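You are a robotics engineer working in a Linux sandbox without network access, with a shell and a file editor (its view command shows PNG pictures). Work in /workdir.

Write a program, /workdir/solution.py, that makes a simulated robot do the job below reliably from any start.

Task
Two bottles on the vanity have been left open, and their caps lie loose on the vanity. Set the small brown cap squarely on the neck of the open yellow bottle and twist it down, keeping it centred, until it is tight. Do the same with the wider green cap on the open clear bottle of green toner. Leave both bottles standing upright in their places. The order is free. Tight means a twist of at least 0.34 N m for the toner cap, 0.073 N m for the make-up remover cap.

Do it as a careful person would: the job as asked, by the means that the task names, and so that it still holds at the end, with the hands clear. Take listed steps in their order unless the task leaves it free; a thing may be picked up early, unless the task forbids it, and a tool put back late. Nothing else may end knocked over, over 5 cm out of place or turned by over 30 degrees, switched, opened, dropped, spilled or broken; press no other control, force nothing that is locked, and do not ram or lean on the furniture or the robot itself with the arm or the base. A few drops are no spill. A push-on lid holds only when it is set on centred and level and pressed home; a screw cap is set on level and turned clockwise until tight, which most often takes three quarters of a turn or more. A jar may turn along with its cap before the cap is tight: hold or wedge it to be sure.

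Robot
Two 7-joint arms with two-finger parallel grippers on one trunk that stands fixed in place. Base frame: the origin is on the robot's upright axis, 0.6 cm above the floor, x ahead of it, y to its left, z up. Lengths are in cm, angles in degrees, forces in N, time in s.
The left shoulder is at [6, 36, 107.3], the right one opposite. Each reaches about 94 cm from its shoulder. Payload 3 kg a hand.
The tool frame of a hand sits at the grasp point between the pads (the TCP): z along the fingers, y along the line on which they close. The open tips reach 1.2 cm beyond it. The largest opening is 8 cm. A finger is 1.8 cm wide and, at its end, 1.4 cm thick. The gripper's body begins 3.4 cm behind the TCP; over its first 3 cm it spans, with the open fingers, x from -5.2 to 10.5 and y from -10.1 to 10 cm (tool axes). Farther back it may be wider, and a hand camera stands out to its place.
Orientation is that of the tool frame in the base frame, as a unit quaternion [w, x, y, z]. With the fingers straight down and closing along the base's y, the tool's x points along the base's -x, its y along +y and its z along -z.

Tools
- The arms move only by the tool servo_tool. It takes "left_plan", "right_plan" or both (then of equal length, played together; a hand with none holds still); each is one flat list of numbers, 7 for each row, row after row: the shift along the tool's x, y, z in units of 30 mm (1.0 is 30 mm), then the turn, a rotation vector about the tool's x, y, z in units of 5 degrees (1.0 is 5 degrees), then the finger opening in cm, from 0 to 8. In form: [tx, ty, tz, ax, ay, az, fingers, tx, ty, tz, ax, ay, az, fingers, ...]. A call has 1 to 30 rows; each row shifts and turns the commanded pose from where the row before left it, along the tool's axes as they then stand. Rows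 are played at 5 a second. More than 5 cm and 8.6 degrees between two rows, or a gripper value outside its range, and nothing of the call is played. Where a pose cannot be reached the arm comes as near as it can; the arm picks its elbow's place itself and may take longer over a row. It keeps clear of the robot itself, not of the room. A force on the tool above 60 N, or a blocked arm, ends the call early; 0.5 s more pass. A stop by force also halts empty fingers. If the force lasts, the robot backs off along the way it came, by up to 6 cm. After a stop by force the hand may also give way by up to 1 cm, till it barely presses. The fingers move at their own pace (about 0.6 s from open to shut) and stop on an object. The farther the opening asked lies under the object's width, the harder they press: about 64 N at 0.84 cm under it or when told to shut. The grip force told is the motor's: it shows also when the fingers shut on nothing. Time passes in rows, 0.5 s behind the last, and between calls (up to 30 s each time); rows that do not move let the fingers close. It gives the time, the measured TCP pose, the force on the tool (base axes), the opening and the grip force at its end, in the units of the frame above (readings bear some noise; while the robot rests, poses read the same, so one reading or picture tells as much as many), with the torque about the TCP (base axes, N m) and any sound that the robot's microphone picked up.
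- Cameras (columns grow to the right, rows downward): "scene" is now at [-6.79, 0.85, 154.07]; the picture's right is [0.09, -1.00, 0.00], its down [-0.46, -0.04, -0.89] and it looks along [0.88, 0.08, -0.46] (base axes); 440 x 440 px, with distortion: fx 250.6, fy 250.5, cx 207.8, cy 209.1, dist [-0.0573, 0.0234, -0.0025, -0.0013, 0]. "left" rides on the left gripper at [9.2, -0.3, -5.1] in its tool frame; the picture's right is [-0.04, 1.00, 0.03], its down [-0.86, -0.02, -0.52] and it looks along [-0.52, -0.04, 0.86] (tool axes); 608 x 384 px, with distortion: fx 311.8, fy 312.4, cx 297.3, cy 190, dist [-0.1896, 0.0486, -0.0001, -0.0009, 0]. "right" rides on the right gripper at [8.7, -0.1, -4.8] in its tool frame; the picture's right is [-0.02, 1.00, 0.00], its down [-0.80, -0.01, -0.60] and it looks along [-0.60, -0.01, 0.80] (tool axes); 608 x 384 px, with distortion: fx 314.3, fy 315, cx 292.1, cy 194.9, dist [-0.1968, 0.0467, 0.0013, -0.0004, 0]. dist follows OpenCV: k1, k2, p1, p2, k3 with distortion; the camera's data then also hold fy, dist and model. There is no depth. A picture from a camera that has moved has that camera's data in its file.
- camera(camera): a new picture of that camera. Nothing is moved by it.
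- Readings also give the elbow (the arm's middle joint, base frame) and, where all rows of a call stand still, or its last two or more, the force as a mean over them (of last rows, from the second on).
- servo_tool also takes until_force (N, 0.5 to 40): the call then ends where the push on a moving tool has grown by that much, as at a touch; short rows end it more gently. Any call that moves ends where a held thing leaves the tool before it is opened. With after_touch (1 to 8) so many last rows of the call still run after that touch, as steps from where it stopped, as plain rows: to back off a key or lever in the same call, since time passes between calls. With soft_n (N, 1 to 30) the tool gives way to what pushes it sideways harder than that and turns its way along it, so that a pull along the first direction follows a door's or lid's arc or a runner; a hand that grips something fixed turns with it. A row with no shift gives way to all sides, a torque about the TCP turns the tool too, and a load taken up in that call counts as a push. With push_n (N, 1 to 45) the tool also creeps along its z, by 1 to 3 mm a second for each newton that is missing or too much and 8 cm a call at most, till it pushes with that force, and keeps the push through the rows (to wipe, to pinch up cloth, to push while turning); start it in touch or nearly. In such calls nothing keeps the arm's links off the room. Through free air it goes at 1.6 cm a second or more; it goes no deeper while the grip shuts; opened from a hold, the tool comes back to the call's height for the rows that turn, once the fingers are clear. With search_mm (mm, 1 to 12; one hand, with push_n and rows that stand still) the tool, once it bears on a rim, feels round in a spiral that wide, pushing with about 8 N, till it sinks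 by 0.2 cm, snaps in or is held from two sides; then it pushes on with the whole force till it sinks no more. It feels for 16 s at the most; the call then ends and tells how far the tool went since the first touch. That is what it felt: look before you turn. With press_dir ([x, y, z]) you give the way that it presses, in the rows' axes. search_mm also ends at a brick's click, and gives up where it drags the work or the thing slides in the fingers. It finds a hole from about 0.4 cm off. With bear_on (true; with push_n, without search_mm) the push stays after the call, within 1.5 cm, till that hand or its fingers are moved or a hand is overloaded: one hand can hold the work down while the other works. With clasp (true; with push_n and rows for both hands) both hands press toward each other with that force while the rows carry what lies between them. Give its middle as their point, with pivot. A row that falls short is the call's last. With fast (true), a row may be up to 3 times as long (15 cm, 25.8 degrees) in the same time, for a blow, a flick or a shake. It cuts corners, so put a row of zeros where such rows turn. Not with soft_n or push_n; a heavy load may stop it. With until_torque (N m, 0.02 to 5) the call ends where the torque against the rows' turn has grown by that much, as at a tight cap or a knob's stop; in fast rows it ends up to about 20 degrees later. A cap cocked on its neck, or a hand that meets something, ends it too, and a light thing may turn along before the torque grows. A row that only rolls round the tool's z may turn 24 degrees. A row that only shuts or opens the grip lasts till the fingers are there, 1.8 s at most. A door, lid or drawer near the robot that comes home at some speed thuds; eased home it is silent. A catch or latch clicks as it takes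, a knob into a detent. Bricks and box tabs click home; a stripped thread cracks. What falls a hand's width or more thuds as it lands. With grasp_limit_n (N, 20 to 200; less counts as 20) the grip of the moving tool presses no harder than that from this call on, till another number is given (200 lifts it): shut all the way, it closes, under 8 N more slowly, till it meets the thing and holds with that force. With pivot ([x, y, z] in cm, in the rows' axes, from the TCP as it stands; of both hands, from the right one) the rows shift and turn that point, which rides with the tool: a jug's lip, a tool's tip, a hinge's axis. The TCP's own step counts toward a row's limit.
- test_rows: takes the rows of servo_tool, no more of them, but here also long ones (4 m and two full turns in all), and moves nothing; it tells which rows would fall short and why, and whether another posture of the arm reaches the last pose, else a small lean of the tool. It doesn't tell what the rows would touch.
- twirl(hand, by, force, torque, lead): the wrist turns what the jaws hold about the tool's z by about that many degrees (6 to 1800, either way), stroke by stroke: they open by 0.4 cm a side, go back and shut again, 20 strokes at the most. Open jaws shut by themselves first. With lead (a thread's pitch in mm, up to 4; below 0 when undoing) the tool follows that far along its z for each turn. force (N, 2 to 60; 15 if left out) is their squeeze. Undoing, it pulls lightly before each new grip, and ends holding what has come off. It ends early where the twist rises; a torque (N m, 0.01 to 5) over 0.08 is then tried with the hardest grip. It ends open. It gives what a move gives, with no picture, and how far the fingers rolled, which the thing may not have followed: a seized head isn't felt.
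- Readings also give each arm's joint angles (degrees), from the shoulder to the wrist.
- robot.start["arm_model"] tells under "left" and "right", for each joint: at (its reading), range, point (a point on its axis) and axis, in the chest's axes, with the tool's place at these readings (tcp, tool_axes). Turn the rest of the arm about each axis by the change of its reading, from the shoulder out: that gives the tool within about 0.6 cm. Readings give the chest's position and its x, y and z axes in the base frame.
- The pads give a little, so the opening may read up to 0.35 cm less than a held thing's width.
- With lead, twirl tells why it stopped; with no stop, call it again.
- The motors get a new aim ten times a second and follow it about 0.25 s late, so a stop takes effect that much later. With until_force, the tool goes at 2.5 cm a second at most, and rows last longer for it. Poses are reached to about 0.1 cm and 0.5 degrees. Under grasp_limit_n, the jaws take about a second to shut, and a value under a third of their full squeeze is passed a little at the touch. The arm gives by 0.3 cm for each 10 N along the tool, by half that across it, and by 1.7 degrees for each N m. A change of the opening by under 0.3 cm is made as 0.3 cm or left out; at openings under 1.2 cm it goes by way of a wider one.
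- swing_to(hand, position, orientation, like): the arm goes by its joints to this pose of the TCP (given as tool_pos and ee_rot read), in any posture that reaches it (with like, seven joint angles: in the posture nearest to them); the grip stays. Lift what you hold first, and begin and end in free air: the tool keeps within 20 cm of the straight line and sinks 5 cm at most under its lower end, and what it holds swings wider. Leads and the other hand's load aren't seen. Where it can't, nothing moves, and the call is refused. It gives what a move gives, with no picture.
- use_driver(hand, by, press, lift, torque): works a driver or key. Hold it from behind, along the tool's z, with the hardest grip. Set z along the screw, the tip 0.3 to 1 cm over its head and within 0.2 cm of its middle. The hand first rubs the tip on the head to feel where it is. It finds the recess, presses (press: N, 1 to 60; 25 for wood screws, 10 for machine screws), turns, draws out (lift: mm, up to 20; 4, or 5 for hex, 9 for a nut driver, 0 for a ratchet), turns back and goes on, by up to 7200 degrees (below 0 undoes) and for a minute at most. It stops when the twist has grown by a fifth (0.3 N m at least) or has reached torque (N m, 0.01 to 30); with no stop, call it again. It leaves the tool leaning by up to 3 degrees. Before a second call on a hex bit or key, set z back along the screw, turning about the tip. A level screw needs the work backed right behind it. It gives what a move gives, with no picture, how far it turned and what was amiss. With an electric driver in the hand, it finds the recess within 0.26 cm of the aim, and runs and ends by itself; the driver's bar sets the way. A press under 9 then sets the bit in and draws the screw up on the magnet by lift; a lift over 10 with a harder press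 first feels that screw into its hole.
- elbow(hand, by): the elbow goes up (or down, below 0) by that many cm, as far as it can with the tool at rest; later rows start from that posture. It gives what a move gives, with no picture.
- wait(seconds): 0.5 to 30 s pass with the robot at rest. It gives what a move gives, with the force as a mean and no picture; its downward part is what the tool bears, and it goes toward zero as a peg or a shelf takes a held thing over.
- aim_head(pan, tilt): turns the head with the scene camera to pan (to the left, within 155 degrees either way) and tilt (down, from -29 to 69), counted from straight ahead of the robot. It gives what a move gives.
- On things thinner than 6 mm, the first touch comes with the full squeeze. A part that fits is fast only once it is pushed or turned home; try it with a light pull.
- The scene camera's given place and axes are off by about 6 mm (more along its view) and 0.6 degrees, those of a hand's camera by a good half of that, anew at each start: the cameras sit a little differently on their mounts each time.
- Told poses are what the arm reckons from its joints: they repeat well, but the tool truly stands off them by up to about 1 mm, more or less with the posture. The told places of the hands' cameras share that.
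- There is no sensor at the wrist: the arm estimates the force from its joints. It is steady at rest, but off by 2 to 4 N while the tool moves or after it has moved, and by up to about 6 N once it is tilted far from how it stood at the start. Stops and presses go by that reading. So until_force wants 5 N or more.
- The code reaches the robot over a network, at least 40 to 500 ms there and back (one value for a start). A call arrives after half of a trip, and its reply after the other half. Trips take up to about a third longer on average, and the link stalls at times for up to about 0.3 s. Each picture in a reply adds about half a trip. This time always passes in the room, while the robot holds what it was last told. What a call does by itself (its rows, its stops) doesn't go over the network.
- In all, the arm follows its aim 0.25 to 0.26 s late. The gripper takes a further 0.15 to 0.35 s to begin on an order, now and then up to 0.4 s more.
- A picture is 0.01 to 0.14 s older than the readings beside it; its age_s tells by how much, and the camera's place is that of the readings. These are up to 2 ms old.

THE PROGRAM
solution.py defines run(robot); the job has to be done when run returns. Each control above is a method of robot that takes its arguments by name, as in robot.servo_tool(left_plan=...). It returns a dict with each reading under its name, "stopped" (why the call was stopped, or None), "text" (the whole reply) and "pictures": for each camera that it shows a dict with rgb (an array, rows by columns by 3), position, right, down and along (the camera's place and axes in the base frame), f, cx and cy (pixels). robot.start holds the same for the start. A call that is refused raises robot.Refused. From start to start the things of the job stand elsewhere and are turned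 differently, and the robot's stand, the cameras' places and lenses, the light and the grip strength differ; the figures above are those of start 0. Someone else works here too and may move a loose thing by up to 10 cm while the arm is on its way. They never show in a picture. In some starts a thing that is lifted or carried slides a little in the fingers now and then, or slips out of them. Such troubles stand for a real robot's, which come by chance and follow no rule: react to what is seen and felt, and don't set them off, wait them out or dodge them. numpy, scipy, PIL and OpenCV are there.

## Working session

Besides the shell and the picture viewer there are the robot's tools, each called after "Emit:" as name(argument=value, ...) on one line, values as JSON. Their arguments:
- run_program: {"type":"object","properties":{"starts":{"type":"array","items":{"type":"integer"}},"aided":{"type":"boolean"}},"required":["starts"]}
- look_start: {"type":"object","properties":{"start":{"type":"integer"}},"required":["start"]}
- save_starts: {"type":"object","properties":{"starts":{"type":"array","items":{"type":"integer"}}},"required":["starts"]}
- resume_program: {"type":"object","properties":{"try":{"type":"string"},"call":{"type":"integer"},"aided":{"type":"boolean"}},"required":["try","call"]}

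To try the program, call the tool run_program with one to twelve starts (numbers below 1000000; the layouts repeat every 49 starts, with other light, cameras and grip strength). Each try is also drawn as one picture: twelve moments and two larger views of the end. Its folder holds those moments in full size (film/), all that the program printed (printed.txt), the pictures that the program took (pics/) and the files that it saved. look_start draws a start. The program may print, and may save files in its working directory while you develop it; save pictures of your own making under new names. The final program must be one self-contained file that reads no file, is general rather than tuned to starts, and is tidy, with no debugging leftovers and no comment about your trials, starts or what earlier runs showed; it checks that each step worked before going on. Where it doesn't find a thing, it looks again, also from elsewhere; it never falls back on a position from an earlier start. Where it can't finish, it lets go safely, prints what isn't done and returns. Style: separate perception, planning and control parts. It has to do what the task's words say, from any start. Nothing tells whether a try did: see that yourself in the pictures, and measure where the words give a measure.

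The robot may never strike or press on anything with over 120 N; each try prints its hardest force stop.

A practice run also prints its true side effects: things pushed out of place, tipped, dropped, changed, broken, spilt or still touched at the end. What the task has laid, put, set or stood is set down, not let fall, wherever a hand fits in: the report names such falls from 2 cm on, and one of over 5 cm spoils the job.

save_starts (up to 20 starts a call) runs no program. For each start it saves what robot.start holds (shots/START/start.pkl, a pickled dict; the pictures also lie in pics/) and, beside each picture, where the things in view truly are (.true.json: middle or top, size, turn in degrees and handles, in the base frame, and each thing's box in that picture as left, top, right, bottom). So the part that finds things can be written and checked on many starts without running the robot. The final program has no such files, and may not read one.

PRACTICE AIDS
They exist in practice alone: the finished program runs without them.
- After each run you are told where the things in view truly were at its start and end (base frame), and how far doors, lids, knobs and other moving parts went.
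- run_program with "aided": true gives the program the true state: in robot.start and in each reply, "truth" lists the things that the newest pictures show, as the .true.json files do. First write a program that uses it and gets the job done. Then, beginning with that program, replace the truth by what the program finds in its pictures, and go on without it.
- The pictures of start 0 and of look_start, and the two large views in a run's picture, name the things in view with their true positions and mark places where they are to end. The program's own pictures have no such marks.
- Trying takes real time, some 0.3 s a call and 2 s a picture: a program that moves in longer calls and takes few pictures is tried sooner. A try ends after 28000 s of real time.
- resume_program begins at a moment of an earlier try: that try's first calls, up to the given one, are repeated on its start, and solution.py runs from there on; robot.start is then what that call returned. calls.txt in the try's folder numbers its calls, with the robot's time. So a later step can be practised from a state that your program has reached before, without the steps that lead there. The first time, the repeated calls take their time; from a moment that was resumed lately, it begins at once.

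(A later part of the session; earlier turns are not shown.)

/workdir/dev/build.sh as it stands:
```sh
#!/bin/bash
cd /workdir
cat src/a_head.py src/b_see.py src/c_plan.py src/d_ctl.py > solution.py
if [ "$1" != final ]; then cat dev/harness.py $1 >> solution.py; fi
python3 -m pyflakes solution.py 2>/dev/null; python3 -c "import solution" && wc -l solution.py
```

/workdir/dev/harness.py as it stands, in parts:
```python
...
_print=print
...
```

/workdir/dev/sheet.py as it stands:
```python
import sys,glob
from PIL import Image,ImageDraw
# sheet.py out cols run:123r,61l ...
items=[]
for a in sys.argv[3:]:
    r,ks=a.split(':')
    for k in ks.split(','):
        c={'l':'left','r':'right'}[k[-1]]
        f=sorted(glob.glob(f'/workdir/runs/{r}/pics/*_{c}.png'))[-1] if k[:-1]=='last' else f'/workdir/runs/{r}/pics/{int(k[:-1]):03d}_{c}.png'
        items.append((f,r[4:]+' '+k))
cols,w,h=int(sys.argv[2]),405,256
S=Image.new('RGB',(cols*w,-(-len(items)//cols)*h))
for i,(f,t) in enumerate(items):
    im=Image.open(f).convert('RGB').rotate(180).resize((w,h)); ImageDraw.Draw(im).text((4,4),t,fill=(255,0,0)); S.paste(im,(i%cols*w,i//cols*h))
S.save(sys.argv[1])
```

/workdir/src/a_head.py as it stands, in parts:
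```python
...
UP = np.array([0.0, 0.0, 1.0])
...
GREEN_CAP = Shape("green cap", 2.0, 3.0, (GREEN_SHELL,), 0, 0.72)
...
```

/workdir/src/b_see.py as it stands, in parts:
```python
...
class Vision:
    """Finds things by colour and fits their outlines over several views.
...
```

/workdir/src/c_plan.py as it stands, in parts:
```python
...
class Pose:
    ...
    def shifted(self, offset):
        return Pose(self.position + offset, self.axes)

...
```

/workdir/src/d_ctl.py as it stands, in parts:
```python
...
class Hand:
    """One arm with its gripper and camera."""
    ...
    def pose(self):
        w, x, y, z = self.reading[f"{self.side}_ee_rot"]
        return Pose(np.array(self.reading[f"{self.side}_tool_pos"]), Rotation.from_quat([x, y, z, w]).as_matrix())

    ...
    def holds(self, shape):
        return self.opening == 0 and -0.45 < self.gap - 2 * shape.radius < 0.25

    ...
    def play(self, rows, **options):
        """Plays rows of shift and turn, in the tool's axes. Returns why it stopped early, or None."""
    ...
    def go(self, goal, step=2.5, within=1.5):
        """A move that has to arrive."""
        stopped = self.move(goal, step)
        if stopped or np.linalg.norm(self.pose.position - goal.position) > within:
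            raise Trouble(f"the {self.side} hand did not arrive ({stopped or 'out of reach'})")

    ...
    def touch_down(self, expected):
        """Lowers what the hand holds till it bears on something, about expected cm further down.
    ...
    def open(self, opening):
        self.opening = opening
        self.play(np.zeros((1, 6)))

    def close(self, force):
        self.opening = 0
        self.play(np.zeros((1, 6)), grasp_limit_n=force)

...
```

View /workdir/dev/a.png

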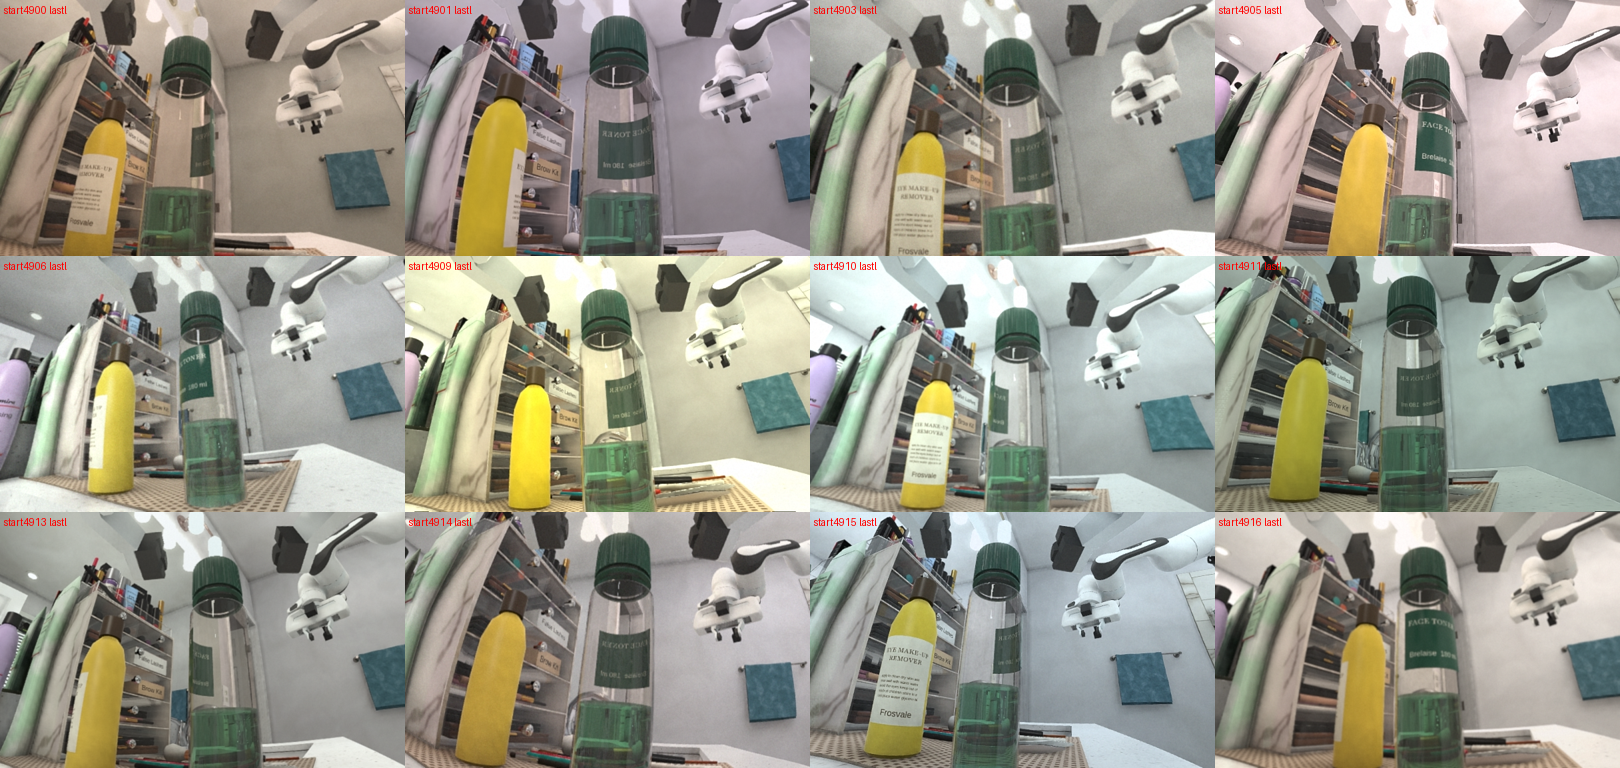

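Emit:
run_program(starts=[9818,9819,9821,9822,9823,9824,9827,9828,9830,9831,9832,9835], aided=false)

```text
start 9818: the program ran to its end; ended at 510 s after 280 calls; force stops 0; side effects: toner/cap on the floor; picture: runs/045_start9818/film.png
truly, at the start (base frame, cm): make-up remover bottle middle [85.9, 4.8, 93.9], turned -146.0 degrees; toner bottle middle [77.3, 8.8, 94.7], turned 47.0 degrees; make-up remover cap middle [67.7, -12.8, 87.6], turned -92.0 degrees; mascara middle [96.4, -13.7, 120.5], turned -92.0 degrees; lipstick cap middle [96.0, -11.7, 119.7], turned -122.0 degrees; toner cap middle [61.8, -0.5, 87.6], turned -93.0 degrees; eye pencil middle [74.5, -7.3, 86.8], turned -10.0 degrees; lipstick cap middle [96.5, -9.6, 119.7], turned -122.0 degrees; lipstick cap middle [96.3, -7.5, 119.7], turned -122.0 degrees; tweezers arm middle [72.5, -2.8, 86.8], turned to -0.0 degrees (shut 0.0, open 5.0); tweezers middle [72.3, -2.4, 86.8], turned -156.0 degrees; tail comb middle [79.6, -14.8, 86.5], turned 177.0 degrees; false lashes box middle [96.0, -9.9, 105.8], turned -92.0 degrees; lip gloss middle [98.6, -13.7, 110.5], turned -2.0 degrees; powder brush middle [80.8, -10.5, 87.8], turned 4.0 degrees; mascara middle [98.7, -11.4, 110.4], turned -2.0 degrees
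truly, at the end (base frame, cm): make-up remover bottle middle [86.0, 4.8, 93.9], turned -154.0 degrees; toner bottle middle [77.0, 9.3, 94.7], turned 41.0 degrees; tail comb middle [79.6, -14.8, 86.5], turned 177.0 degrees; mascara middle [96.4, -13.7, 120.5], turned -92.0 degrees
truly, parts that move: tweezers arm turns from 0 (shut) to 5 (open) degrees: -0 at the start, -0 to -0 on the way, -0 at the end; tweezers arm turns from 0 (shut) to 5 (open) degrees: -0 at the start, -0 to -0 on the way, -0 at the end; tweezers arm turns from 0 (shut) to 5 (open) degrees: -0 at the start, -0 to -0 on the way, -0 at the end; blush compact lid turns from 0 (shut) to 125 (open) degrees: -0 at the start, -0 to -0 on the way, -0 at the end; organiser small upper drawer slides from 0 (shut) to 109 (open) mm: 0.3 at the start, 0.3 to 0.3 on the way, 0.3 at the end; blush compact lid turns from 0 (shut) to 125 (open) degrees: -0 at the start, -0 to -0 on the way, -0 at the end; blush compact lid turns from 0 (shut) to 125 (open) degrees: -0 at the start, -0 to -0 on the way, -0 at the end; organiser wide upper drawer slides from 0 (shut) to 109 (open) mm: 0.2 at the start, 0.2 to 0.2 on the way, 0.2 at the end
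close bottle: the green cap is not seen where it was put down
close bottle: the green cap was not found
The brown cap stopped against 0.25 N m after 272 degrees.
Not done: the green cap is not tight on the toner bottle

start 9819: the program ran to its end; ended at 510 s after 281 calls; force stops 0; side effects: none; picture: runs/045_start9819/film.png
truly, at the start (base frame, cm): make-up remover bottle middle [78.5, 7.2, 94.4], turned 89.0 degrees; toner bottle middle [67.7, 10.6, 95.2], turned -67.0 degrees; mascara middle [89.9, -12.4, 119.8], turned -91.0 degrees; lipstick cap middle [89.6, -10.3, 119.0], turned -124.0 degrees; lipstick middle [89.6, -10.3, 117.3], turned -124.0 degrees; lipstick cap middle [89.9, -8.0, 119.0], turned -124.0 degrees; lipstick middle [89.9, -8.0, 117.3], turned -124.0 degrees; lash serum cap middle [93.0, -11.2, 126.0], turned -127.0 degrees; lipstick cap middle [89.7, -5.5, 119.0], turned -120.0 degrees; lash serum bottle middle [93.0, -11.2, 119.7], turned -127.0 degrees; lipstick middle [89.7, -5.5, 117.3], turned -120.0 degrees; lip mask box middle [93.6, -13.1, 117.4], turned -93.0 degrees; eye cream tube middle [89.8, -2.9, 118.6], turned -107.0 degrees; lip gloss middle [91.6, -11.9, 110.0], turned -3.0 degrees; foundation box middle [93.8, -6.9, 120.7], turned -105.0 degrees; mascara middle [91.8, -9.8, 110.0], turned -3.0 degrees
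truly, at the end (base frame, cm): make-up remover bottle middle [78.5, 7.0, 94.4], turned 89.0 degrees; toner bottle middle [67.6, 10.6, 95.2], turned -80.0 degrees; toner cap middle [67.6, 10.6, 102.5], turned 24.0 degrees; make-up remover cap middle [78.5, 7.0, 101.9], turned 54.0 degrees; tail comb middle [72.7, -14.3, 87.0], turned 177.0 degrees; emery board middle [88.2, 4.2, 116.2], turned 92.0 degrees; mascara middle [89.9, -12.4, 119.8], turned -91.0 degrees
truly, parts that move: tweezers arm turns from 0 (shut) to 5 (open) degrees: -0 at the start, -0 to -0 on the way, -0 at the end; tweezers arm turns from 0 (shut) to 5 (open) degrees: -0 at the start, -0 to -0 on the way, -0 at the end; tweezers arm turns from 0 (shut) to 5 (open) degrees: -0 at the start, -0 to -0 on the way, -0 at the end; blush compact lid turns from 0 (shut) to 125 (open) degrees: -0 at the start, -0 to -0 on the way, -0 at the end; organiser small upper drawer slides from 0 (shut) to 104 (open) mm: 0.6 at the start, 0.6 to 0.6 on the way, 0.6 at the end; blush compact lid turns from 0 (shut) to 125 (open) degrees: -0 at the start, -0 to -0 on the way, -0 at the end; blush compact lid turns from 0 (shut) to 125 (open) degrees: -0 at the start, -0 to -0 on the way, -0 at the end; organiser wide upper drawer slides from 0 (shut) to 104 (open) mm: 0.5 at the start, 0.5 to 0.5 on the way, 0.5 at the end
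The green cap stopped against 0.55 N m after 277 degrees.
The brown cap stopped against 0.25 N m after 262 degrees.
Both caps are tight and both bottles are back.

start 9821: the program ran to its end; ended at 578 s after 338 calls; force stops 0; side effects: none; picture: runs/045_start9821/film.png
truly, at the start (base frame, cm): make-up remover bottle middle [83.4, 2.5, 94.0], turned -155.0 degrees; toner bottle middle [69.9, 7.3, 94.8], turned -91.0 degrees; make-up remover cap middle [66.2, -13.1, 87.6], turned -96.0 degrees; toner cap middle [61.5, -2.3, 87.6], turned -100.0 degrees; eye pencil middle [72.8, -8.6, 86.8], turned -14.0 degrees; tweezers arm middle [70.9, -4.2, 86.8], turned to -0.0 degrees (shut 0.0, open 5.0); tweezers middle [70.7, -3.8, 86.8], turned -160.0 degrees; tweezers arm middle [72.2, -1.1, 86.8], turned to -0.0 degrees (shut 0.0, open 5.0); tweezers middle [72.0, -0.7, 86.8], turned -162.0 degrees; powder brush middle [79.4, -12.1, 87.8], turned 0.0 degrees; tail comb middle [77.8, -16.2, 86.6], turned 173.0 degrees; lipstick cap middle [95.4, -14.8, 118.6], turned -126.0 degrees; lipstick cap middle [96.1, -12.7, 118.6], turned -126.0 degrees; lipstick cap middle [96.0, -10.4, 118.6], turned -126.0 degrees; lip pencil middle [82.0, -5.6, 86.8], turned 176.0 degrees; eyeshadow brush middle [83.4, -7.3, 86.8], turned -8.0 degrees
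truly, at the end (base frame, cm): make-up remover bottle middle [83.3, 2.4, 94.0], turned -154.0 degrees; toner bottle middle [69.8, 7.5, 94.8], turned -88.0 degrees; toner cap middle [69.8, 7.5, 102.0], turned 54.0 degrees; tail comb middle [77.8, -16.2, 86.6], turned 173.0 degrees
truly, parts that move: tweezers arm turns from 0 (shut) to 5 (open) degrees: -0 at the start, -0 to -0 on the way, -0 at the end; tweezers arm turns from 0 (shut) to 5 (open) degrees: -0 at the start, -0 to -0 on the way, -0 at the end; tweezers arm turns from 0 (shut) to 5 (open) degrees: -0 at the start, -0 to -0 on the way, -0 at the end; blush compact lid turns from 0 (shut) to 125 (open) degrees: -0 at the start, -0 to -0 on the way, -0 at the end; organiser wide upper drawer slides from 0 (shut) to 105 (open) mm: 0.1 at the start, 0.1 to 0.1 on the way, 0.1 at the end; right sink stopper slides from 0 (shut) to 14 (open) mm: 14 at the start, 14 to 14 on the way, 14 at the end; eyeshadow palette lid turns from 0 (shut) to 125 (open) degrees: -0 at the start, -0 to -0 on the way, -0 at the end; organiser third drawer slides from 0 (shut) to 105 (open) mm: 0.1 at the start, 0.1 to 0.1 on the way, 0.1 at the end
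close bottle: the right hand did not arrive (stopped in row 5 (right hand): the held thing left the tool; the commanded pose is now the measured one)
The green cap stopped against 0.55 N m after 271 degrees.
The brown cap stopped against 0.25 N m after 271 degrees.
Both caps are tight and both bottles are back.

start 9822: the program ran to its end; ended at 584 s after 292 calls; force stops 0; side effects: none; picture: runs/045_start9822/film.png
truly, at the start (base frame, cm): make-up remover bottle middle [83.3, -6.4, 93.1], turned -175.0 degrees; toner bottle middle [73.1, -1.4, 93.9], turned 17.0 degrees; make-up remover cap middle [64.5, -21.2, 86.7], turned -96.0 degrees; toner cap middle [58.8, -11.4, 86.8], turned -101.0 degrees; tweezers middle [71.0, -8.8, 86.0], turned -162.0 degrees; lipstick cap middle [93.2, -22.7, 119.1], turned -127.0 degrees; tweezers arm middle [71.1, -9.3, 86.0], turned to -0.0 degrees (shut 0.0, open 5.0); mascara middle [93.5, -24.9, 119.9], turned -96.0 degrees; eye pencil middle [71.7, -16.8, 85.9], turned -14.0 degrees; tweezers arm middle [69.9, -12.4, 86.0], turned to -0.0 degrees (shut 0.0, open 5.0); tweezers middle [69.7, -12.0, 86.0], turned -160.0 degrees; lipstick cap middle [93.9, -20.7, 119.1], turned -127.0 degrees; lipstick cap middle [93.9, -18.4, 119.1], turned -127.0 degrees; emery board middle [93.4, -7.5, 116.4], turned 86.0 degrees
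truly, at the end (base frame, cm): make-up remover bottle middle [83.3, -6.3, 93.1], turned -176.0 degrees; toner bottle middle [73.0, -1.3, 93.9], turned 17.0 degrees; toner cap middle [73.0, -1.3, 101.2], turned 43.0 degrees
truly, parts that move: tweezers arm turns from 0 (shut) to 5 (open) degrees: -0 at the start, -0 to -0 on the way, -0 at the end; tweezers arm turns from 0 (shut) to 5 (open) degrees: -0 at the start, -0 to -0 on the way, -0 at the end; tweezers arm turns from 0 (shut) to 5 (open) degrees: -0 at the start, -0 to -0 on the way, -0 at the end; blush compact lid turns from 0 (shut) to 125 (open) degrees: -0 at the start, -0 to -0 on the way, -0 at the end; organiser small upper drawer slides from 0 (shut) to 110 (open) mm: 0.9 at the start, 0.9 to 0.9 on the way, 0.9 at the end; blush compact lid turns from 0 (shut) to 125 (open) degrees: -0 at the start, -0 to -0 on the way, -0 at the end; blush compact lid turns from 0 (shut) to 125 (open) degrees: -0 at the start, -0 to -0 on the way, -0 at the end; organiser wide upper drawer slides from 0 (shut) to 110 (open) mm: 0.8 at the start, 0.8 to 0.8 on the way, 0.8 at the end
The green cap stopped against 0.55 N m after 272 degrees.
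The brown cap stopped against 0.25 N m after 271 degrees.
Both caps are tight and both bottles are back.

start 9823: the program ran to its end; ended at 645 s after 301 calls; force stops 0; side effects: none; picture: runs/045_start9823/film.png
truly, at the start (base frame, cm): make-up remover bottle middle [89.7, 3.6, 94.4], turned -98.0 degrees; toner bottle middle [75.8, 7.9, 95.2], turned 164.0 degrees; make-up remover cap middle [68.6, -12.9, 88.0], turned -92.0 degrees; toner cap middle [63.2, -3.8, 88.1], turned -89.0 degrees; mascara middle [97.9, -14.3, 121.0], turned -92.0 degrees; lipstick cap middle [97.4, -12.3, 120.2], turned -122.0 degrees; lipstick middle [97.4, -12.3, 118.5], turned -122.0 degrees; eye pencil middle [75.5, -8.0, 87.3], turned -10.0 degrees; emery board middle [96.4, 2.5, 117.5], turned 89.0 degrees; lipstick cap middle [97.9, -10.2, 120.2], turned -122.0 degrees; lipstick middle [97.9, -10.2, 118.5], turned -122.0 degrees; tweezers arm middle [73.4, -3.7, 87.3], turned to -0.0 degrees (shut 0.0, open 5.0); tweezers middle [73.2, -3.3, 87.3], turned -156.0 degrees; lipstick cap middle [97.7, -8.0, 120.2], turned -122.0 degrees
truly, at the end (base frame, cm): make-up remover bottle middle [89.6, 3.8, 94.4], turned -98.0 degrees; toner bottle middle [75.8, 7.9, 95.2], turned 156.0 degrees; toner cap middle [75.8, 7.9, 102.5], turned 29.0 degrees; tail comb middle [80.8, -15.3, 87.0], turned 177.0 degrees
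truly, parts that move: tweezers arm turns from 0 (shut) to 5 (open) degrees: -0 at the start, -0 to -0 on the way, -0 at the end; tweezers arm turns from 0 (shut) to 5 (open) degrees: -0 at the start, -0 to -0 on the way, -0 at the end; tweezers arm turns from 0 (shut) to 5 (open) degrees: -0 at the start, -0 to -0 on the way, -0 at the end; blush compact lid turns from 0 (shut) to 125 (open) degrees: -0 at the start, -0 to -0 on the way, -0 at the end; organiser small upper drawer slides from 0 (shut) to 109 (open) mm: 0 at the start, 0 to 0 on the way, 0 at the end; organiser wide upper drawer slides from 0 (shut) to 109 (open) mm: 0 at the start, 0 to 0 on the way, 0 at the end; eyeshadow quad lid turns from 0 (shut) to 125 (open) degrees: -0 at the start, -0 to -0 on the way, -0 at the end; right sink stopper slides from 0 (shut) to 14 (open) mm: 14 at the start, 14 to 14 on the way, 14 at the end
The green cap stopped against 0.55 N m after 272 degrees.
The brown cap stopped against 0.25 N m after 271 degrees.
Both caps are tight and both bottles are back.

start 9824: the program ran to its end; ended at 660 s after 346 calls; force stops 0; side effects: none; picture: runs/045_start9824/film.png
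truly, at the start (base frame, cm): make-up remover bottle middle [82.4, 0.9, 94.8], turned -113.0 degrees; toner bottle middle [68.7, 5.0, 95.6], turned -96.0 degrees; make-up remover cap middle [62.8, -14.5, 88.4], turned -96.0 degrees; mascara middle [92.3, -18.5, 120.0], turned -96.0 degrees; lipstick middle [91.9, -16.3, 117.5], turned -126.0 degrees; lipstick cap middle [91.9, -16.3, 119.2], turned -126.0 degrees; lipstick cap middle [92.6, -14.2, 119.2], turned -126.0 degrees; eye pencil middle [69.3, -10.2, 87.7], turned -14.0 degrees; tail comb middle [74.3, -18.1, 87.4], turned 173.0 degrees; lipstick cap middle [92.6, -11.9, 119.2], turned -126.0 degrees; powder brush middle [75.8, -13.8, 88.7], turned 0.0 degrees; toner cap middle [57.2, -3.6, 88.5], turned -94.0 degrees; emery board middle [92.0, -0.7, 116.6], turned 87.0 degrees; lip gloss middle [94.9, -17.5, 110.1], turned -5.0 degrees; tweezers arm middle [67.4, -5.6, 87.7], turned to -0.0 degrees (shut 0.0, open 5.0); false lashes box middle [92.7, -13.8, 105.7], turned -96.0 degrees
truly, at the end (base frame, cm): make-up remover bottle middle [82.5, 1.1, 94.8], turned -116.0 degrees; toner bottle middle [68.7, 5.7, 95.6], turned -91.0 degrees; toner cap middle [68.7, 5.7, 102.9], turned 48.0 degrees; tail comb middle [74.3, -18.1, 87.4], turned 173.0 degrees
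truly, parts that move: tweezers arm turns from 0 (shut) to 5 (open) degrees: -0 at the start, -0 to -0 on the way, -0 at the end; tweezers arm turns from 0 (shut) to 5 (open) degrees: -0 at the start, -0 to -0 on the way, -0 at the end; tweezers arm turns from 0 (shut) to 5 (open) degrees: -0 at the start, -0 to -0 on the way, -0 at the end; blush compact lid turns from 0 (shut) to 125 (open) degrees: -0 at the start, -0 to -0 on the way, -0 at the end; right sink stopper slides from 0 (shut) to 14 (open) mm: 14 at the start, 14 to 14 on the way, 14 at the end; blush compact lid turns from 0 (shut) to 125 (open) degrees: -0 at the start, -0 to -0 on the way, -0 at the end; blush compact lid turns from 0 (shut) to 125 (open) degrees: -0 at the start, -0 to -0 on the way, -0 at the end; organiser wide upper drawer slides from 0 (shut) to 103 (open) mm: 0 at the start, 0 to 0 on the way, 0 at the end
The green cap stopped against 0.55 N m after 271 degrees.
The brown cap stopped against 0.25 N m after 272 degrees.
Both caps are tight and both bottles are back.

start 9827: the program ran to its end; ended at 679 s after 320 calls; force stops 0; side effects: none; picture: runs/045_start9827/film.png
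truly, at the start (base frame, cm): make-up remover bottle middle [81.7, 15.5, 93.6], turned -17.0 degrees; toner bottle middle [74.0, 17.9, 94.4], turned -90.0 degrees; make-up remover cap middle [66.4, -3.8, 87.2], turned -83.0 degrees; mascara middle [95.6, -1.3, 119.5], turned -83.0 degrees; lipstick cap middle [94.7, 0.8, 118.7], turned -113.0 degrees
truly, at the end (base frame, cm): make-up remover bottle middle [81.7, 15.4, 93.6], turned -17.0 degrees; toner bottle middle [74.0, 18.0, 94.4], turned -90.0 degrees; toner cap middle [74.0, 18.0, 101.7], turned 59.0 degrees; make-up remover cap middle [81.7, 15.4, 101.1], turned 6.0 degrees; emery board middle [91.4, 15.9, 116.0], turned 99.0 degrees; tweezers middle [70.0, 9.7, 86.5], turned -149.0 degrees; tweezers arm middle [70.2, 9.3, 86.5], turned to -0.0 degrees (shut 0.0, open 5.0); tweezers middle [69.4, 6.4, 86.5], turned -147.0 degrees; tweezers arm middle [69.7, 6.0, 86.5], turned to -0.0 degrees (shut 0.0, open 5.0); mascara middle [95.8, 17.2, 109.6], turned 7.0 degrees
truly, parts that move: tweezers arm turns from 0 (shut) to 5 (open) degrees: -0 at the start, -0 to -0 on the way, -0 at the end; tweezers arm turns from 0 (shut) to 5 (open) degrees: -0 at the start, -0 to -0 on the way, -0 at the end; tweezers arm turns from 0 (shut) to 5 (open) degrees: -0 at the start, -0 to -0 on the way, -0 at the end; blush compact lid turns from 0 (shut) to 125 (open) degrees: -0 at the start, -0 to -0 on the way, -0 at the end; organiser small upper drawer slides from 0 (shut) to 106 (open) mm: 0.1 at the start, 0.1 to 0.1 on the way, 0.1 at the end; blush compact lid turns from 0 (shut) to 125 (open) degrees: -0 at the start, -0 to -0 on the way, -0 at the end; blush compact lid turns from 0 (shut) to 125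 (open) degrees: -0 at the start, -0 to -0 on the way, -0 at the end; organiser wide upper drawer slides from 0 (shut) to 106 (open) mm: 0.1 at the start, 0.1 to 0.1 on the way, 0.1 at the end
The green cap stopped against 0.55 N m after 272 degrees.
The brown cap stopped against 0.25 N m after 362 degrees.
Both caps are tight and both bottles are back.

start 9828: the program ran to its end; ended at 663 s after 326 calls; force stops 0; side effects: none; picture: runs/045_start9828/film.png
truly, at the start (base frame, cm): make-up remover bottle middle [78.1, 22.4, 93.3], turned -126.0 degrees; toner bottle middle [66.5, 21.4, 94.1], turned 146.0 degrees; make-up remover cap middle [65.6, -1.0, 86.9], turned -84.0 degrees; lipstick cap middle [94.8, 3.7, 118.1], turned -114.0 degrees; mascara middle [95.6, 1.7, 118.9], turned -84.0 degrees; lipstick middle [94.8, 3.7, 116.4], turned -114.0 degrees; lipstick cap middle [95.0, 5.8, 118.1], turned -114.0 degrees; toner cap middle [58.8, 7.8, 86.9], turned -79.0 degrees; lipstick cap middle [94.5, 7.9, 118.1], turned -114.0 degrees; lipstick middle [95.0, 5.8, 116.4], turned -114.0 degrees; lipstick middle [94.5, 7.9, 116.4], turned -114.0 degrees; eye cream tube middle [94.1, 11.8, 117.8], turned -96.0 degrees; lash serum cap middle [98.7, 4.0, 125.1], turned -114.0 degrees; eye pencil middle [71.1, 4.5, 86.1], turned -2.0 degrees
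truly, at the end (base frame, cm): make-up remover bottle middle [78.2, 22.2, 93.3], turned -125.0 degrees; toner bottle middle [66.3, 21.3, 94.1], turned 141.0 degrees; toner cap middle [66.3, 21.3, 101.3], turned 51.0 degrees; make-up remover cap middle [78.2, 22.2, 100.7], turned 52.0 degrees; emery board middle [91.8, 18.1, 115.3], turned 98.0 degrees; tweezers middle [68.6, 12.6, 86.1], turned -150.0 degrees; tweezers arm middle [68.9, 12.2, 86.1], turned to -0.0 degrees (shut 0.0, open 5.0); tweezers middle [68.0, 9.1, 86.1], turned -148.0 degrees; tweezers arm middle [68.3, 8.7, 86.1], turned to -0.0 degrees (shut 0.0, open 5.0); blush compact lid middle [93.7, 16.7, 105.8], turned to -0.0 degrees (shut 0.0, open 125.0); lip gloss middle [94.4, 14.4, 118.2], turned -84.0 degrees; mascara middle [95.8, 19.6, 108.9], turned 6.0 degrees; lip gloss middle [96.7, 18.9, 118.2], turned -84.0 degrees; blush compact middle [93.7, 16.7, 105.0], turned -88.0 degrees; blush compact lid middle [93.7, 16.7, 104.2], turned to -0.0 degrees (shut 0.0, open 125.0); blush compact middle [93.7, 16.7, 103.3], turned -84.0 degrees
truly, parts that move: tweezers arm turns from 0 (shut) to 5 (open) degrees: -0 at the start, -0 to -0 on the way, -0 at the end; tweezers arm turns from 0 (shut) to 5 (open) degrees: -0 at the start, -0 to -0 on the way, -0 at the end; blush compact lid turns from 0 (shut) to 125 (open) degrees: -0 at the start, -0 to -0 on the way, -0 at the end; blush compact lid turns from 0 (shut) to 125 (open) degrees: -0 at the start, -0 to -0 on the way, -0 at the end; tweezers arm turns from 0 (shut) to 5 (open) degrees: -0 at the start, -0 to -0 on the way, -0 at the end; organiser wide upper drawer slides from 0 (shut) to 105 (open) mm: 0 at the start, 0 to 0 on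 the way, 0 at the end; powder compact lid turns from 0 (shut) to 125 (open) degrees: -0 at the start, -0 to -0 on the way, -0 at the end; eyeshadow quad lid turns from 0 (shut) to 125 (open) degrees: -0 at the start, -0 to -0 on the way, -0 at the end
The green cap stopped against 0.55 N m after 272 degrees.
The brown cap stopped against 0.25 N m after 391 degrees.
Both caps are tight and both bottles are back.

start 9830: the program ran to its end; ended at 606 s after 314 calls; force stops 0; side effects: none; picture: runs/045_start9830/film.png
truly, at the start (base frame, cm): make-up remover bottle middle [87.6, 15.2, 93.9], turned 103.0 degrees; toner bottle middle [76.4, 15.5, 94.7], turned 23.0 degrees; make-up remover cap middle [69.6, -5.2, 87.5], turned -87.0 degrees; toner cap middle [62.1, 4.2, 87.6], turned -83.0 degrees; mascara middle [98.2, -3.5, 119.7], turned -87.0 degrees; lipstick cap middle [97.5, -1.5, 118.9], turned -117.0 degrees; eye pencil middle [75.7, 0.9, 86.7], turned -5.0 degrees; lipstick cap middle [97.9, 0.7, 118.9], turned -117.0 degrees; tail comb middle [81.5, -6.1, 86.5], turned -178.0 degrees; tweezers arm middle [73.2, 5.1, 86.8], turned to -0.0 degrees (shut 0.0, open 5.0); lipstick cap middle [97.5, 2.8, 118.9], turned -117.0 degrees; tweezers middle [73.0, 5.5, 86.8], turned -151.0 degrees; powder brush middle [82.3, -1.6, 87.8], turned 9.0 degrees; lip gloss middle [100.5, -2.8, 109.8], turned 3.0 degrees; false lashes box middle [97.6, 0.6, 105.5], turned -87.0 degrees; lash serum bottle middle [101.5, -1.3, 119.6], turned -117.0 degrees
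truly, at the end (base frame, cm): make-up remover bottle middle [87.4, 15.2, 93.9], turned 102.0 degrees; toner bottle middle [76.4, 15.7, 94.7], turned 25.0 degrees; toner cap middle [76.4, 15.7, 102.0], turned 59.0 degrees; make-up remover cap middle [87.4, 15.2, 101.4], turned 48.0 degrees; tweezers middle [73.7, 9.0, 86.8], turned -153.0 degrees; tail comb middle [81.5, -6.1, 86.5], turned -178.0 degrees; mascara middle [98.2, -3.5, 119.7], turned -87.0 degrees; tweezers arm middle [73.9, 8.6, 86.8], turned to -0.0 degrees (shut 0.0, open 5.0)
truly, parts that move: tweezers arm turns from 0 (shut) to 5 (open) degrees: -0 at the start, -0 to -0 on the way, -0 at the end; tweezers arm turns from 0 (shut) to 5 (open) degrees: -0 at the start, -0 to -0 on the way, -0 at the end; tweezers arm turns from 0 (shut) to 5 (open) degrees: -0 at the start, -0 to -0 on the way, -0 at the end; blush compact lid turns from 0 (shut) to 125 (open) degrees: -0 at the start, -0 to -0 on the way, -0 at the end; organiser small upper drawer slides from 0 (shut) to 106 (open) mm: -0 at the start, -0 to -0 on the way, -0 at the end; organiser wide upper drawer slides from 0 (shut) to 106 (open) mm: -0 at the start, -0 to -0 on the way, 0 at the end; eyeshadow quad lid turns from 0 (shut) to 125 (open) degrees: -0 at the start, -0 to -0 on the way, -0 at the end; powder compact lid turns from 0 (shut) to 125 (open) degrees: -0 at the start, -0 to -0 on the way, -0 at the end
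The green cap stopped against 0.55 N m after 271 degrees.
The brown cap stopped against 0.25 N m after 271 degrees.
Both caps are tight and both bottles are back.

start 9831: the program ran to its end; ended at 627 s after 312 calls; force stops 0; side effects: none; picture: runs/045_start9831/film.png
truly, at the start (base frame, cm): make-up remover bottle middle [81.1, 7.0, 93.3], turned -113.0 degrees; toner bottle middle [64.7, 8.7, 94.1], turned -91.0 degrees; mascara middle [89.9, -12.5, 119.6], turned -92.0 degrees; lipstick cap middle [89.3, -10.4, 118.8], turned -121.0 degrees; lipstick middle [89.3, -10.4, 117.1], turned -121.0 degrees; lipstick cap middle [89.8, -8.3, 118.8], turned -121.0 degrees; make-up remover cap middle [60.3, -11.1, 86.9], turned -91.0 degrees; lipstick middle [89.8, -8.3, 117.1], turned -121.0 degrees; lipstick cap middle [89.6, -6.1, 118.8], turned -121.0 degrees; lipstick middle [89.6, -6.1, 117.1], turned -121.0 degrees; lip gloss middle [91.9, -12.2, 109.6], turned -1.0 degrees; lash serum bottle middle [93.3, -10.6, 119.5], turned -121.0 degrees; false lashes box middle [89.3, -8.5, 105.0], turned -91.0 degrees; eye cream tube middle [89.7, -2.1, 118.3], turned -103.0 degrees; lash serum cap middle [93.3, -10.6, 125.8], turned -121.0 degrees; mascara middle [92.0, -9.9, 109.6], turned -2.0 degrees
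truly, at the end (base frame, cm): make-up remover bottle middle [81.1, 7.0, 93.3], turned -113.0 degrees; toner bottle middle [63.9, 9.1, 94.1], turned -82.0 degrees; toner cap middle [63.9, 9.1, 101.3], turned 38.0 degrees; make-up remover cap middle [81.1, 7.0, 100.7], turned 35.0 degrees; emery board middle [88.2, 4.6, 116.1], turned 90.0 degrees; tail comb middle [72.4, -14.1, 85.9], turned 178.0 degrees
truly, parts that move: tweezers arm turns from 0 (shut) to 5 (open) degrees: -0 at the start, -0 to -0 on the way, -0 at the end; tweezers arm turns from 0 (shut) to 5 (open) degrees: -0 at the start, -0 to -0 on the way, -0 at the end; tweezers arm turns from 0 (shut) to 5 (open) degrees: -0 at the start, -0 to -0 on the way, -0 at the end; blush compact lid turns from 0 (shut) to 125 (open) degrees: -0 at the start, -0 to -0 on the way, -0 at the end; blush compact lid turns from 0 (shut) to 125 (open) degrees: -0 at the start, -0 to -0 on the way, -0 at the end; blush compact lid turns from 0 (shut) to 125 (open) degrees: -0 at the start, -0 to -0 on the way, -0 at the end; organiser wide upper drawer slides from 0 (shut) to 108 (open) mm: 0.1 at the start, 0.1 to 0.1 on the way, 0.1 at the end; powder compact lid turns from 0 (shut) to 125 (open) degrees: -0 at the start, -0 to -0 on the way, -0 at the end
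The green cap stopped against 0.55 N m after 272 degrees.
The brown cap stopped against 0.25 N m after 271 degrees.
Both caps are tight and both bottles are back.

start 9832: the program ran to its end; ended at 575 s after 324 calls; force stops 0; side effects: none; picture: runs/045_start9832/film.png
truly, at the start (base frame, cm): make-up remover bottle middle [78.7, 3.4, 93.2], turned -109.0 degrees; toner bottle middle [64.7, 4.6, 94.0], turned -80.0 degrees; mascara middle [91.1, -18.4, 119.7], turned -93.0 degrees; lipstick cap middle [90.7, -16.3, 118.9], turned -123.0 degrees; lipstick middle [90.7, -16.3, 117.2], turned -123.0 degrees; lipstick cap middle [91.3, -14.2, 118.9], turned -123.0 degrees; lipstick middle [91.3, -14.2, 117.2], turned -123.0 degrees; lipstick cap middle [91.1, -12.1, 118.9], turned -123.0 degrees; lipstick middle [91.1, -12.1, 117.2], turned -123.0 degrees; lash serum bottle middle [94.6, -16.6, 119.6], turned -123.0 degrees; lash serum cap middle [94.6, -16.6, 125.9], turned -123.0 degrees; eye cream tube middle [91.4, -8.1, 118.4], turned -105.0 degrees; lip gloss middle [93.5, -18.2, 109.6], turned -3.0 degrees; mascara middle [93.6, -16.0, 109.6], turned -3.0 degrees; false lashes box middle [90.9, -14.4, 105.1], turned -93.0 degrees; foundation box middle [95.1, -12.8, 120.2], turned -101.0 degrees
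truly, at the end (base frame, cm): make-up remover bottle middle [78.6, 3.3, 93.2], turned -107.0 degrees; toner bottle middle [64.6, 4.5, 94.0], turned -80.0 degrees; toner cap middle [64.6, 4.5, 101.3], turned 12.0 degrees; make-up remover cap middle [78.6, 3.3, 100.7], turned 9.0 degrees; tail comb middle [74.1, -19.3, 85.8], turned 176.0 degrees; mascara middle [91.1, -18.4, 119.7], turned -93.0 degrees
truly, parts that move: tweezers arm turns from 0 (shut) to 5 (open) degrees: -0 at the start, -0 to -0 on the way, -0 at the end; tweezers arm turns from 0 (shut) to 5 (open) degrees: -0 at the start, -0 to -0 on the way, -0 at the end; blush compact lid turns from 0 (shut) to 125 (open) degrees: -0 at the start, -0 to -0 on the way, -0 at the end; lens case left lid turns from 0 (shut) to 120 (open) degrees: -0 at the start, -0 to -0 on the way, -0 at the end; lens case right lid turns from 0 (shut) to 120 (open) degrees: -0 at the start, -0 to -0 on the way, -0 at the end; organiser small upper drawer slides from 0 (shut) to 108 (open) mm: 0.2 at the start, 0.2 to 0.2 on the way, 0.2 at the end; blush compact lid turns from 0 (shut) to 125 (open) degrees: -0 at the start, -0 to -0 on the way, -0 at the end; blush compact lid turns from 0 (shut) to 125 (open) degrees: -0 at the start, -0 to -0 on the way, -0 at the end
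The green cap stopped against 0.55 N m after 282 degrees.
The brown cap stopped against 0.25 N m after 332 degrees.
Both caps are tight and both bottles are back.

start 9835: the program ran to its end; ended at 589 s after 286 calls; force stops 0; side effects: none; picture: runs/045_start9835/film.png
truly, at the start (base frame, cm): make-up remover bottle middle [79.6, -1.0, 93.0], turned 36.0 degrees; toner bottle middle [69.9, -1.2, 93.8], turned 50.0 degrees; make-up remover cap middle [60.9, -20.0, 86.6], turned -97.0 degrees; toner cap middle [55.7, -10.2, 86.7], turned -98.0 degrees; eye pencil middle [67.5, -15.8, 85.9], turned -15.0 degrees; tweezers arm middle [65.7, -11.1, 85.9], turned to -0.0 degrees (shut 0.0, open 5.0); tweezers middle [65.5, -10.7, 85.9], turned -161.0 degrees; tweezers arm middle [67.0, -7.8, 85.9], turned to -0.0 degrees (shut 0.0, open 5.0); lipstick cap middle [90.6, -21.9, 118.1], turned -126.0 degrees; mascara middle [90.9, -24.0, 118.9], turned -96.0 degrees; tweezers middle [66.9, -7.4, 85.9], turned -163.0 degrees; tail comb middle [72.4, -23.9, 85.6], turned 172.0 degrees; powder brush middle [74.0, -19.6, 86.9], turned -1.0 degrees; lipstick cap middle [91.3, -19.7, 118.1], turned -126.0 degrees
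truly, at the end (base frame, cm): make-up remover bottle middle [79.8, -1.3, 93.0], turned 31.0 degrees; toner bottle middle [70.8, -1.5, 93.8], turned 48.0 degrees; toner cap middle [70.8, -1.5, 101.1], turned 37.0 degrees
truly, parts that move: tweezers arm turns from 0 (shut) to 5 (open) degrees: -0 at the start, -0 to -0 on the way, -0 at the end; tweezers arm turns from 0 (shut) to 5 (open) degrees: -0 at the start, -0 to -0 on the way, -0 at the end; blush compact lid turns from 0 (shut) to 125 (open) degrees: -0 at the start, -0 to -0 on the way, -0 at the end; organiser small upper drawer slides from 0 (shut) to 106 (open) mm: 1.1 at the start, 1.1 to 1.1 on the way, 1.1 at the end; tweezers arm turns from 0 (shut) to 5 (open) degrees: -0 at the start, -0 to -0 on the way, -0 at the end; organiser wide upper drawer slides from 0 (shut) to 106 (open) mm: 1.1 at the start, 1.1 to 1.1 on the way, 1.1 at the end; eyeshadow quad lid turns from 0 (shut) to 125 (open) degrees: -0 at the start, -0 to -0 on the way, -0 at the end; powder compact lid turns from 0 (shut) to 125 (open) degrees: -0 at the start, -0 to -0 on the way, -0 at the end
The green cap stopped against 0.55 N m after 272 degrees.
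The brown cap stopped against 0.25 N m after 272 degrees.
Both caps are tight and both bottles are back.
```

```bash
cd /workdir/dev; python3 sheet.py a.png 4 $(for s in 9818 9819 9821 9822 9823 9824 9827 9828 9830 9831 9832 9835; do echo 045_start$s:lastl; done); ls ../runs/045_start9818/pics | grep png | head -18 | tr '\n' ' '; sed -n 20,48p ../runs/045_start9818/calls.txt | tr '\n' ';'
```

```text
000_left.png 000_right.png 000_scene.png 006_right.png 010_right.png 014_right.png 017_right.png 021_right.png 025_right.png 032_right.png 035_right.png 051_right.png 057_right.png 061_right.png 064_right.png 068_right.png 072_right.png 075_right.png 20 30.1 s camera;21 35.9 s wait;22 38.4 s servo_tool;23 40.3 s servo_tool;24 41.5 s wait;25 41.6 s camera;26 43.6 s servo_tool;27 44.8 s wait;28 45.0 s camera;29 46.4 s servo_tool;30 48.4 s servo_tool;31 49.3 s servo_tool;32 50.4 s wait;33 51.9 s servo_tool;34 53.0 s servo_tool;35 55.4 s servo_tool;36 57.4 s servo_tool;37 58.8 s servo_tool;38 60.1 s servo_tool;39 62.1 s servo_tool;40 63.3 s wait;41 63.5 s camera;42 64.7 s wait;43 67.8 s servo_tool;44 71.2 s servo_tool;45 72.4 s wait;46 72.5 s camera;47 75.1 s servo_tool;48 76.3 s wait;
```

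View /workdir/dev/a.png

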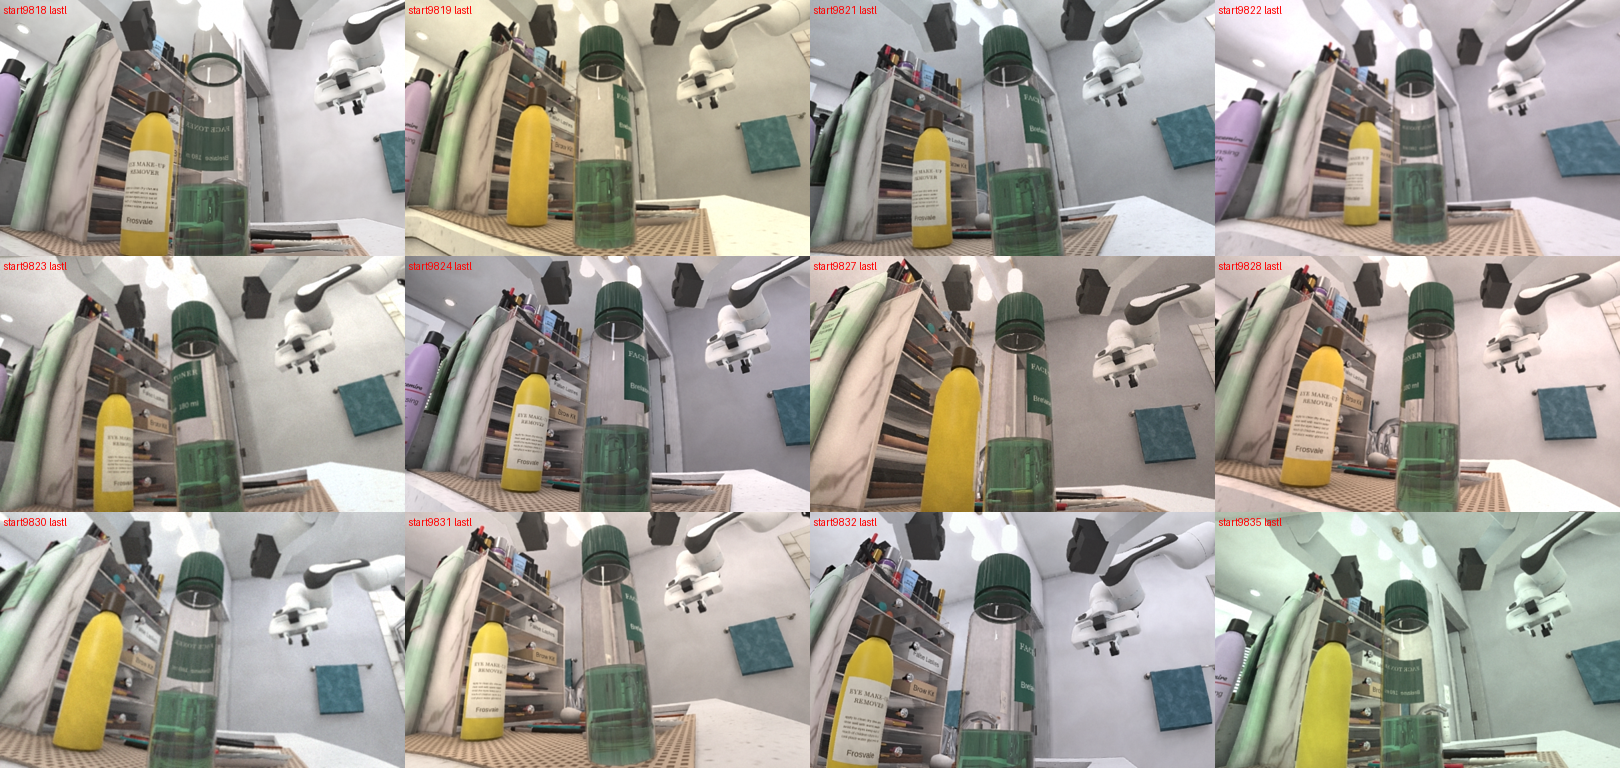

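```bash
cd /workdir/dev; python3 sheet.py a.png 4 045_start9818:35r,51r,57r,61r
```

```text
(no output)
```

View /workdir/dev/a.png

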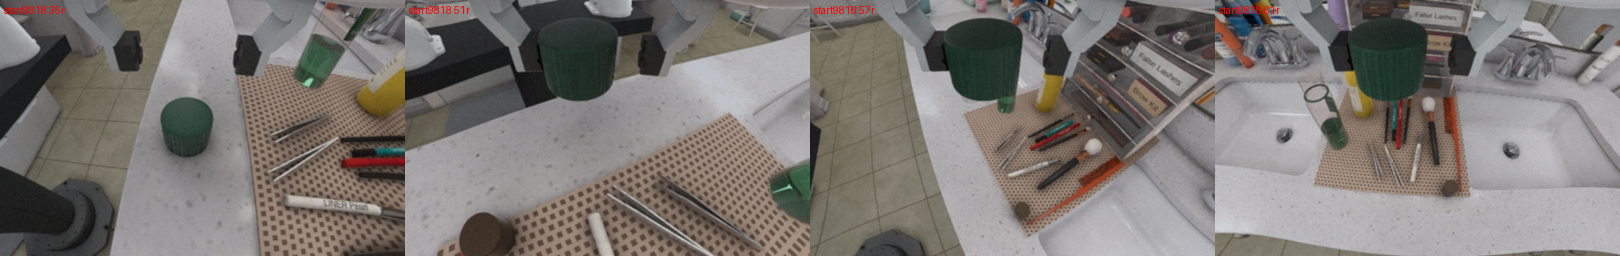

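```bash
cd /workdir; cat > dev/x_h.py <<'EOF'

# ---------------- experiment: getting a loose, clinging cap off the pad
ORDER=['plain','plain','roll','roll','rock','rock','hard']
def run(robot):
    R=Hand(robot,'right',Vision()); R.opening=R.gap
    release=R.pose.shifted(-7*UP)
    def show(tag): _print(tag,round(R.pose.position[2]-release.position[2],2),np.array(R.reading['right_wrist_force']),R.gap)
    for m in ORDER+['end']:
        R.close(25); show('closed')
        if not R.holds(GREEN_CAP) or m=='end': break
        _print('==',m)
        R.go(release.shifted(1.5*UP),step=1.5); R.touch_down(1.5); show('down')
        if m=='hard': R.close(60)
        if m=='roll':
            R.open(4.1); R.play([[0,0,0,0,0,2.]]*15,push_n=6); show('rolled')
        if m=='rock':
            R.open(4.1); R.play([[0,0,0,0,2.,0]]*5+[[0,0,0,0,-2.,0]]*5,push_n=6); show('rocked')
        R.open(5.4); R.go(R.pose.shifted(3.5*UP),step=1.); R.go(release.shifted(3.5*UP),step=1.)
    R.open(5.4)
EOF
dev/build.sh dev/x_h.py
```

```text
1368 solution.py
```

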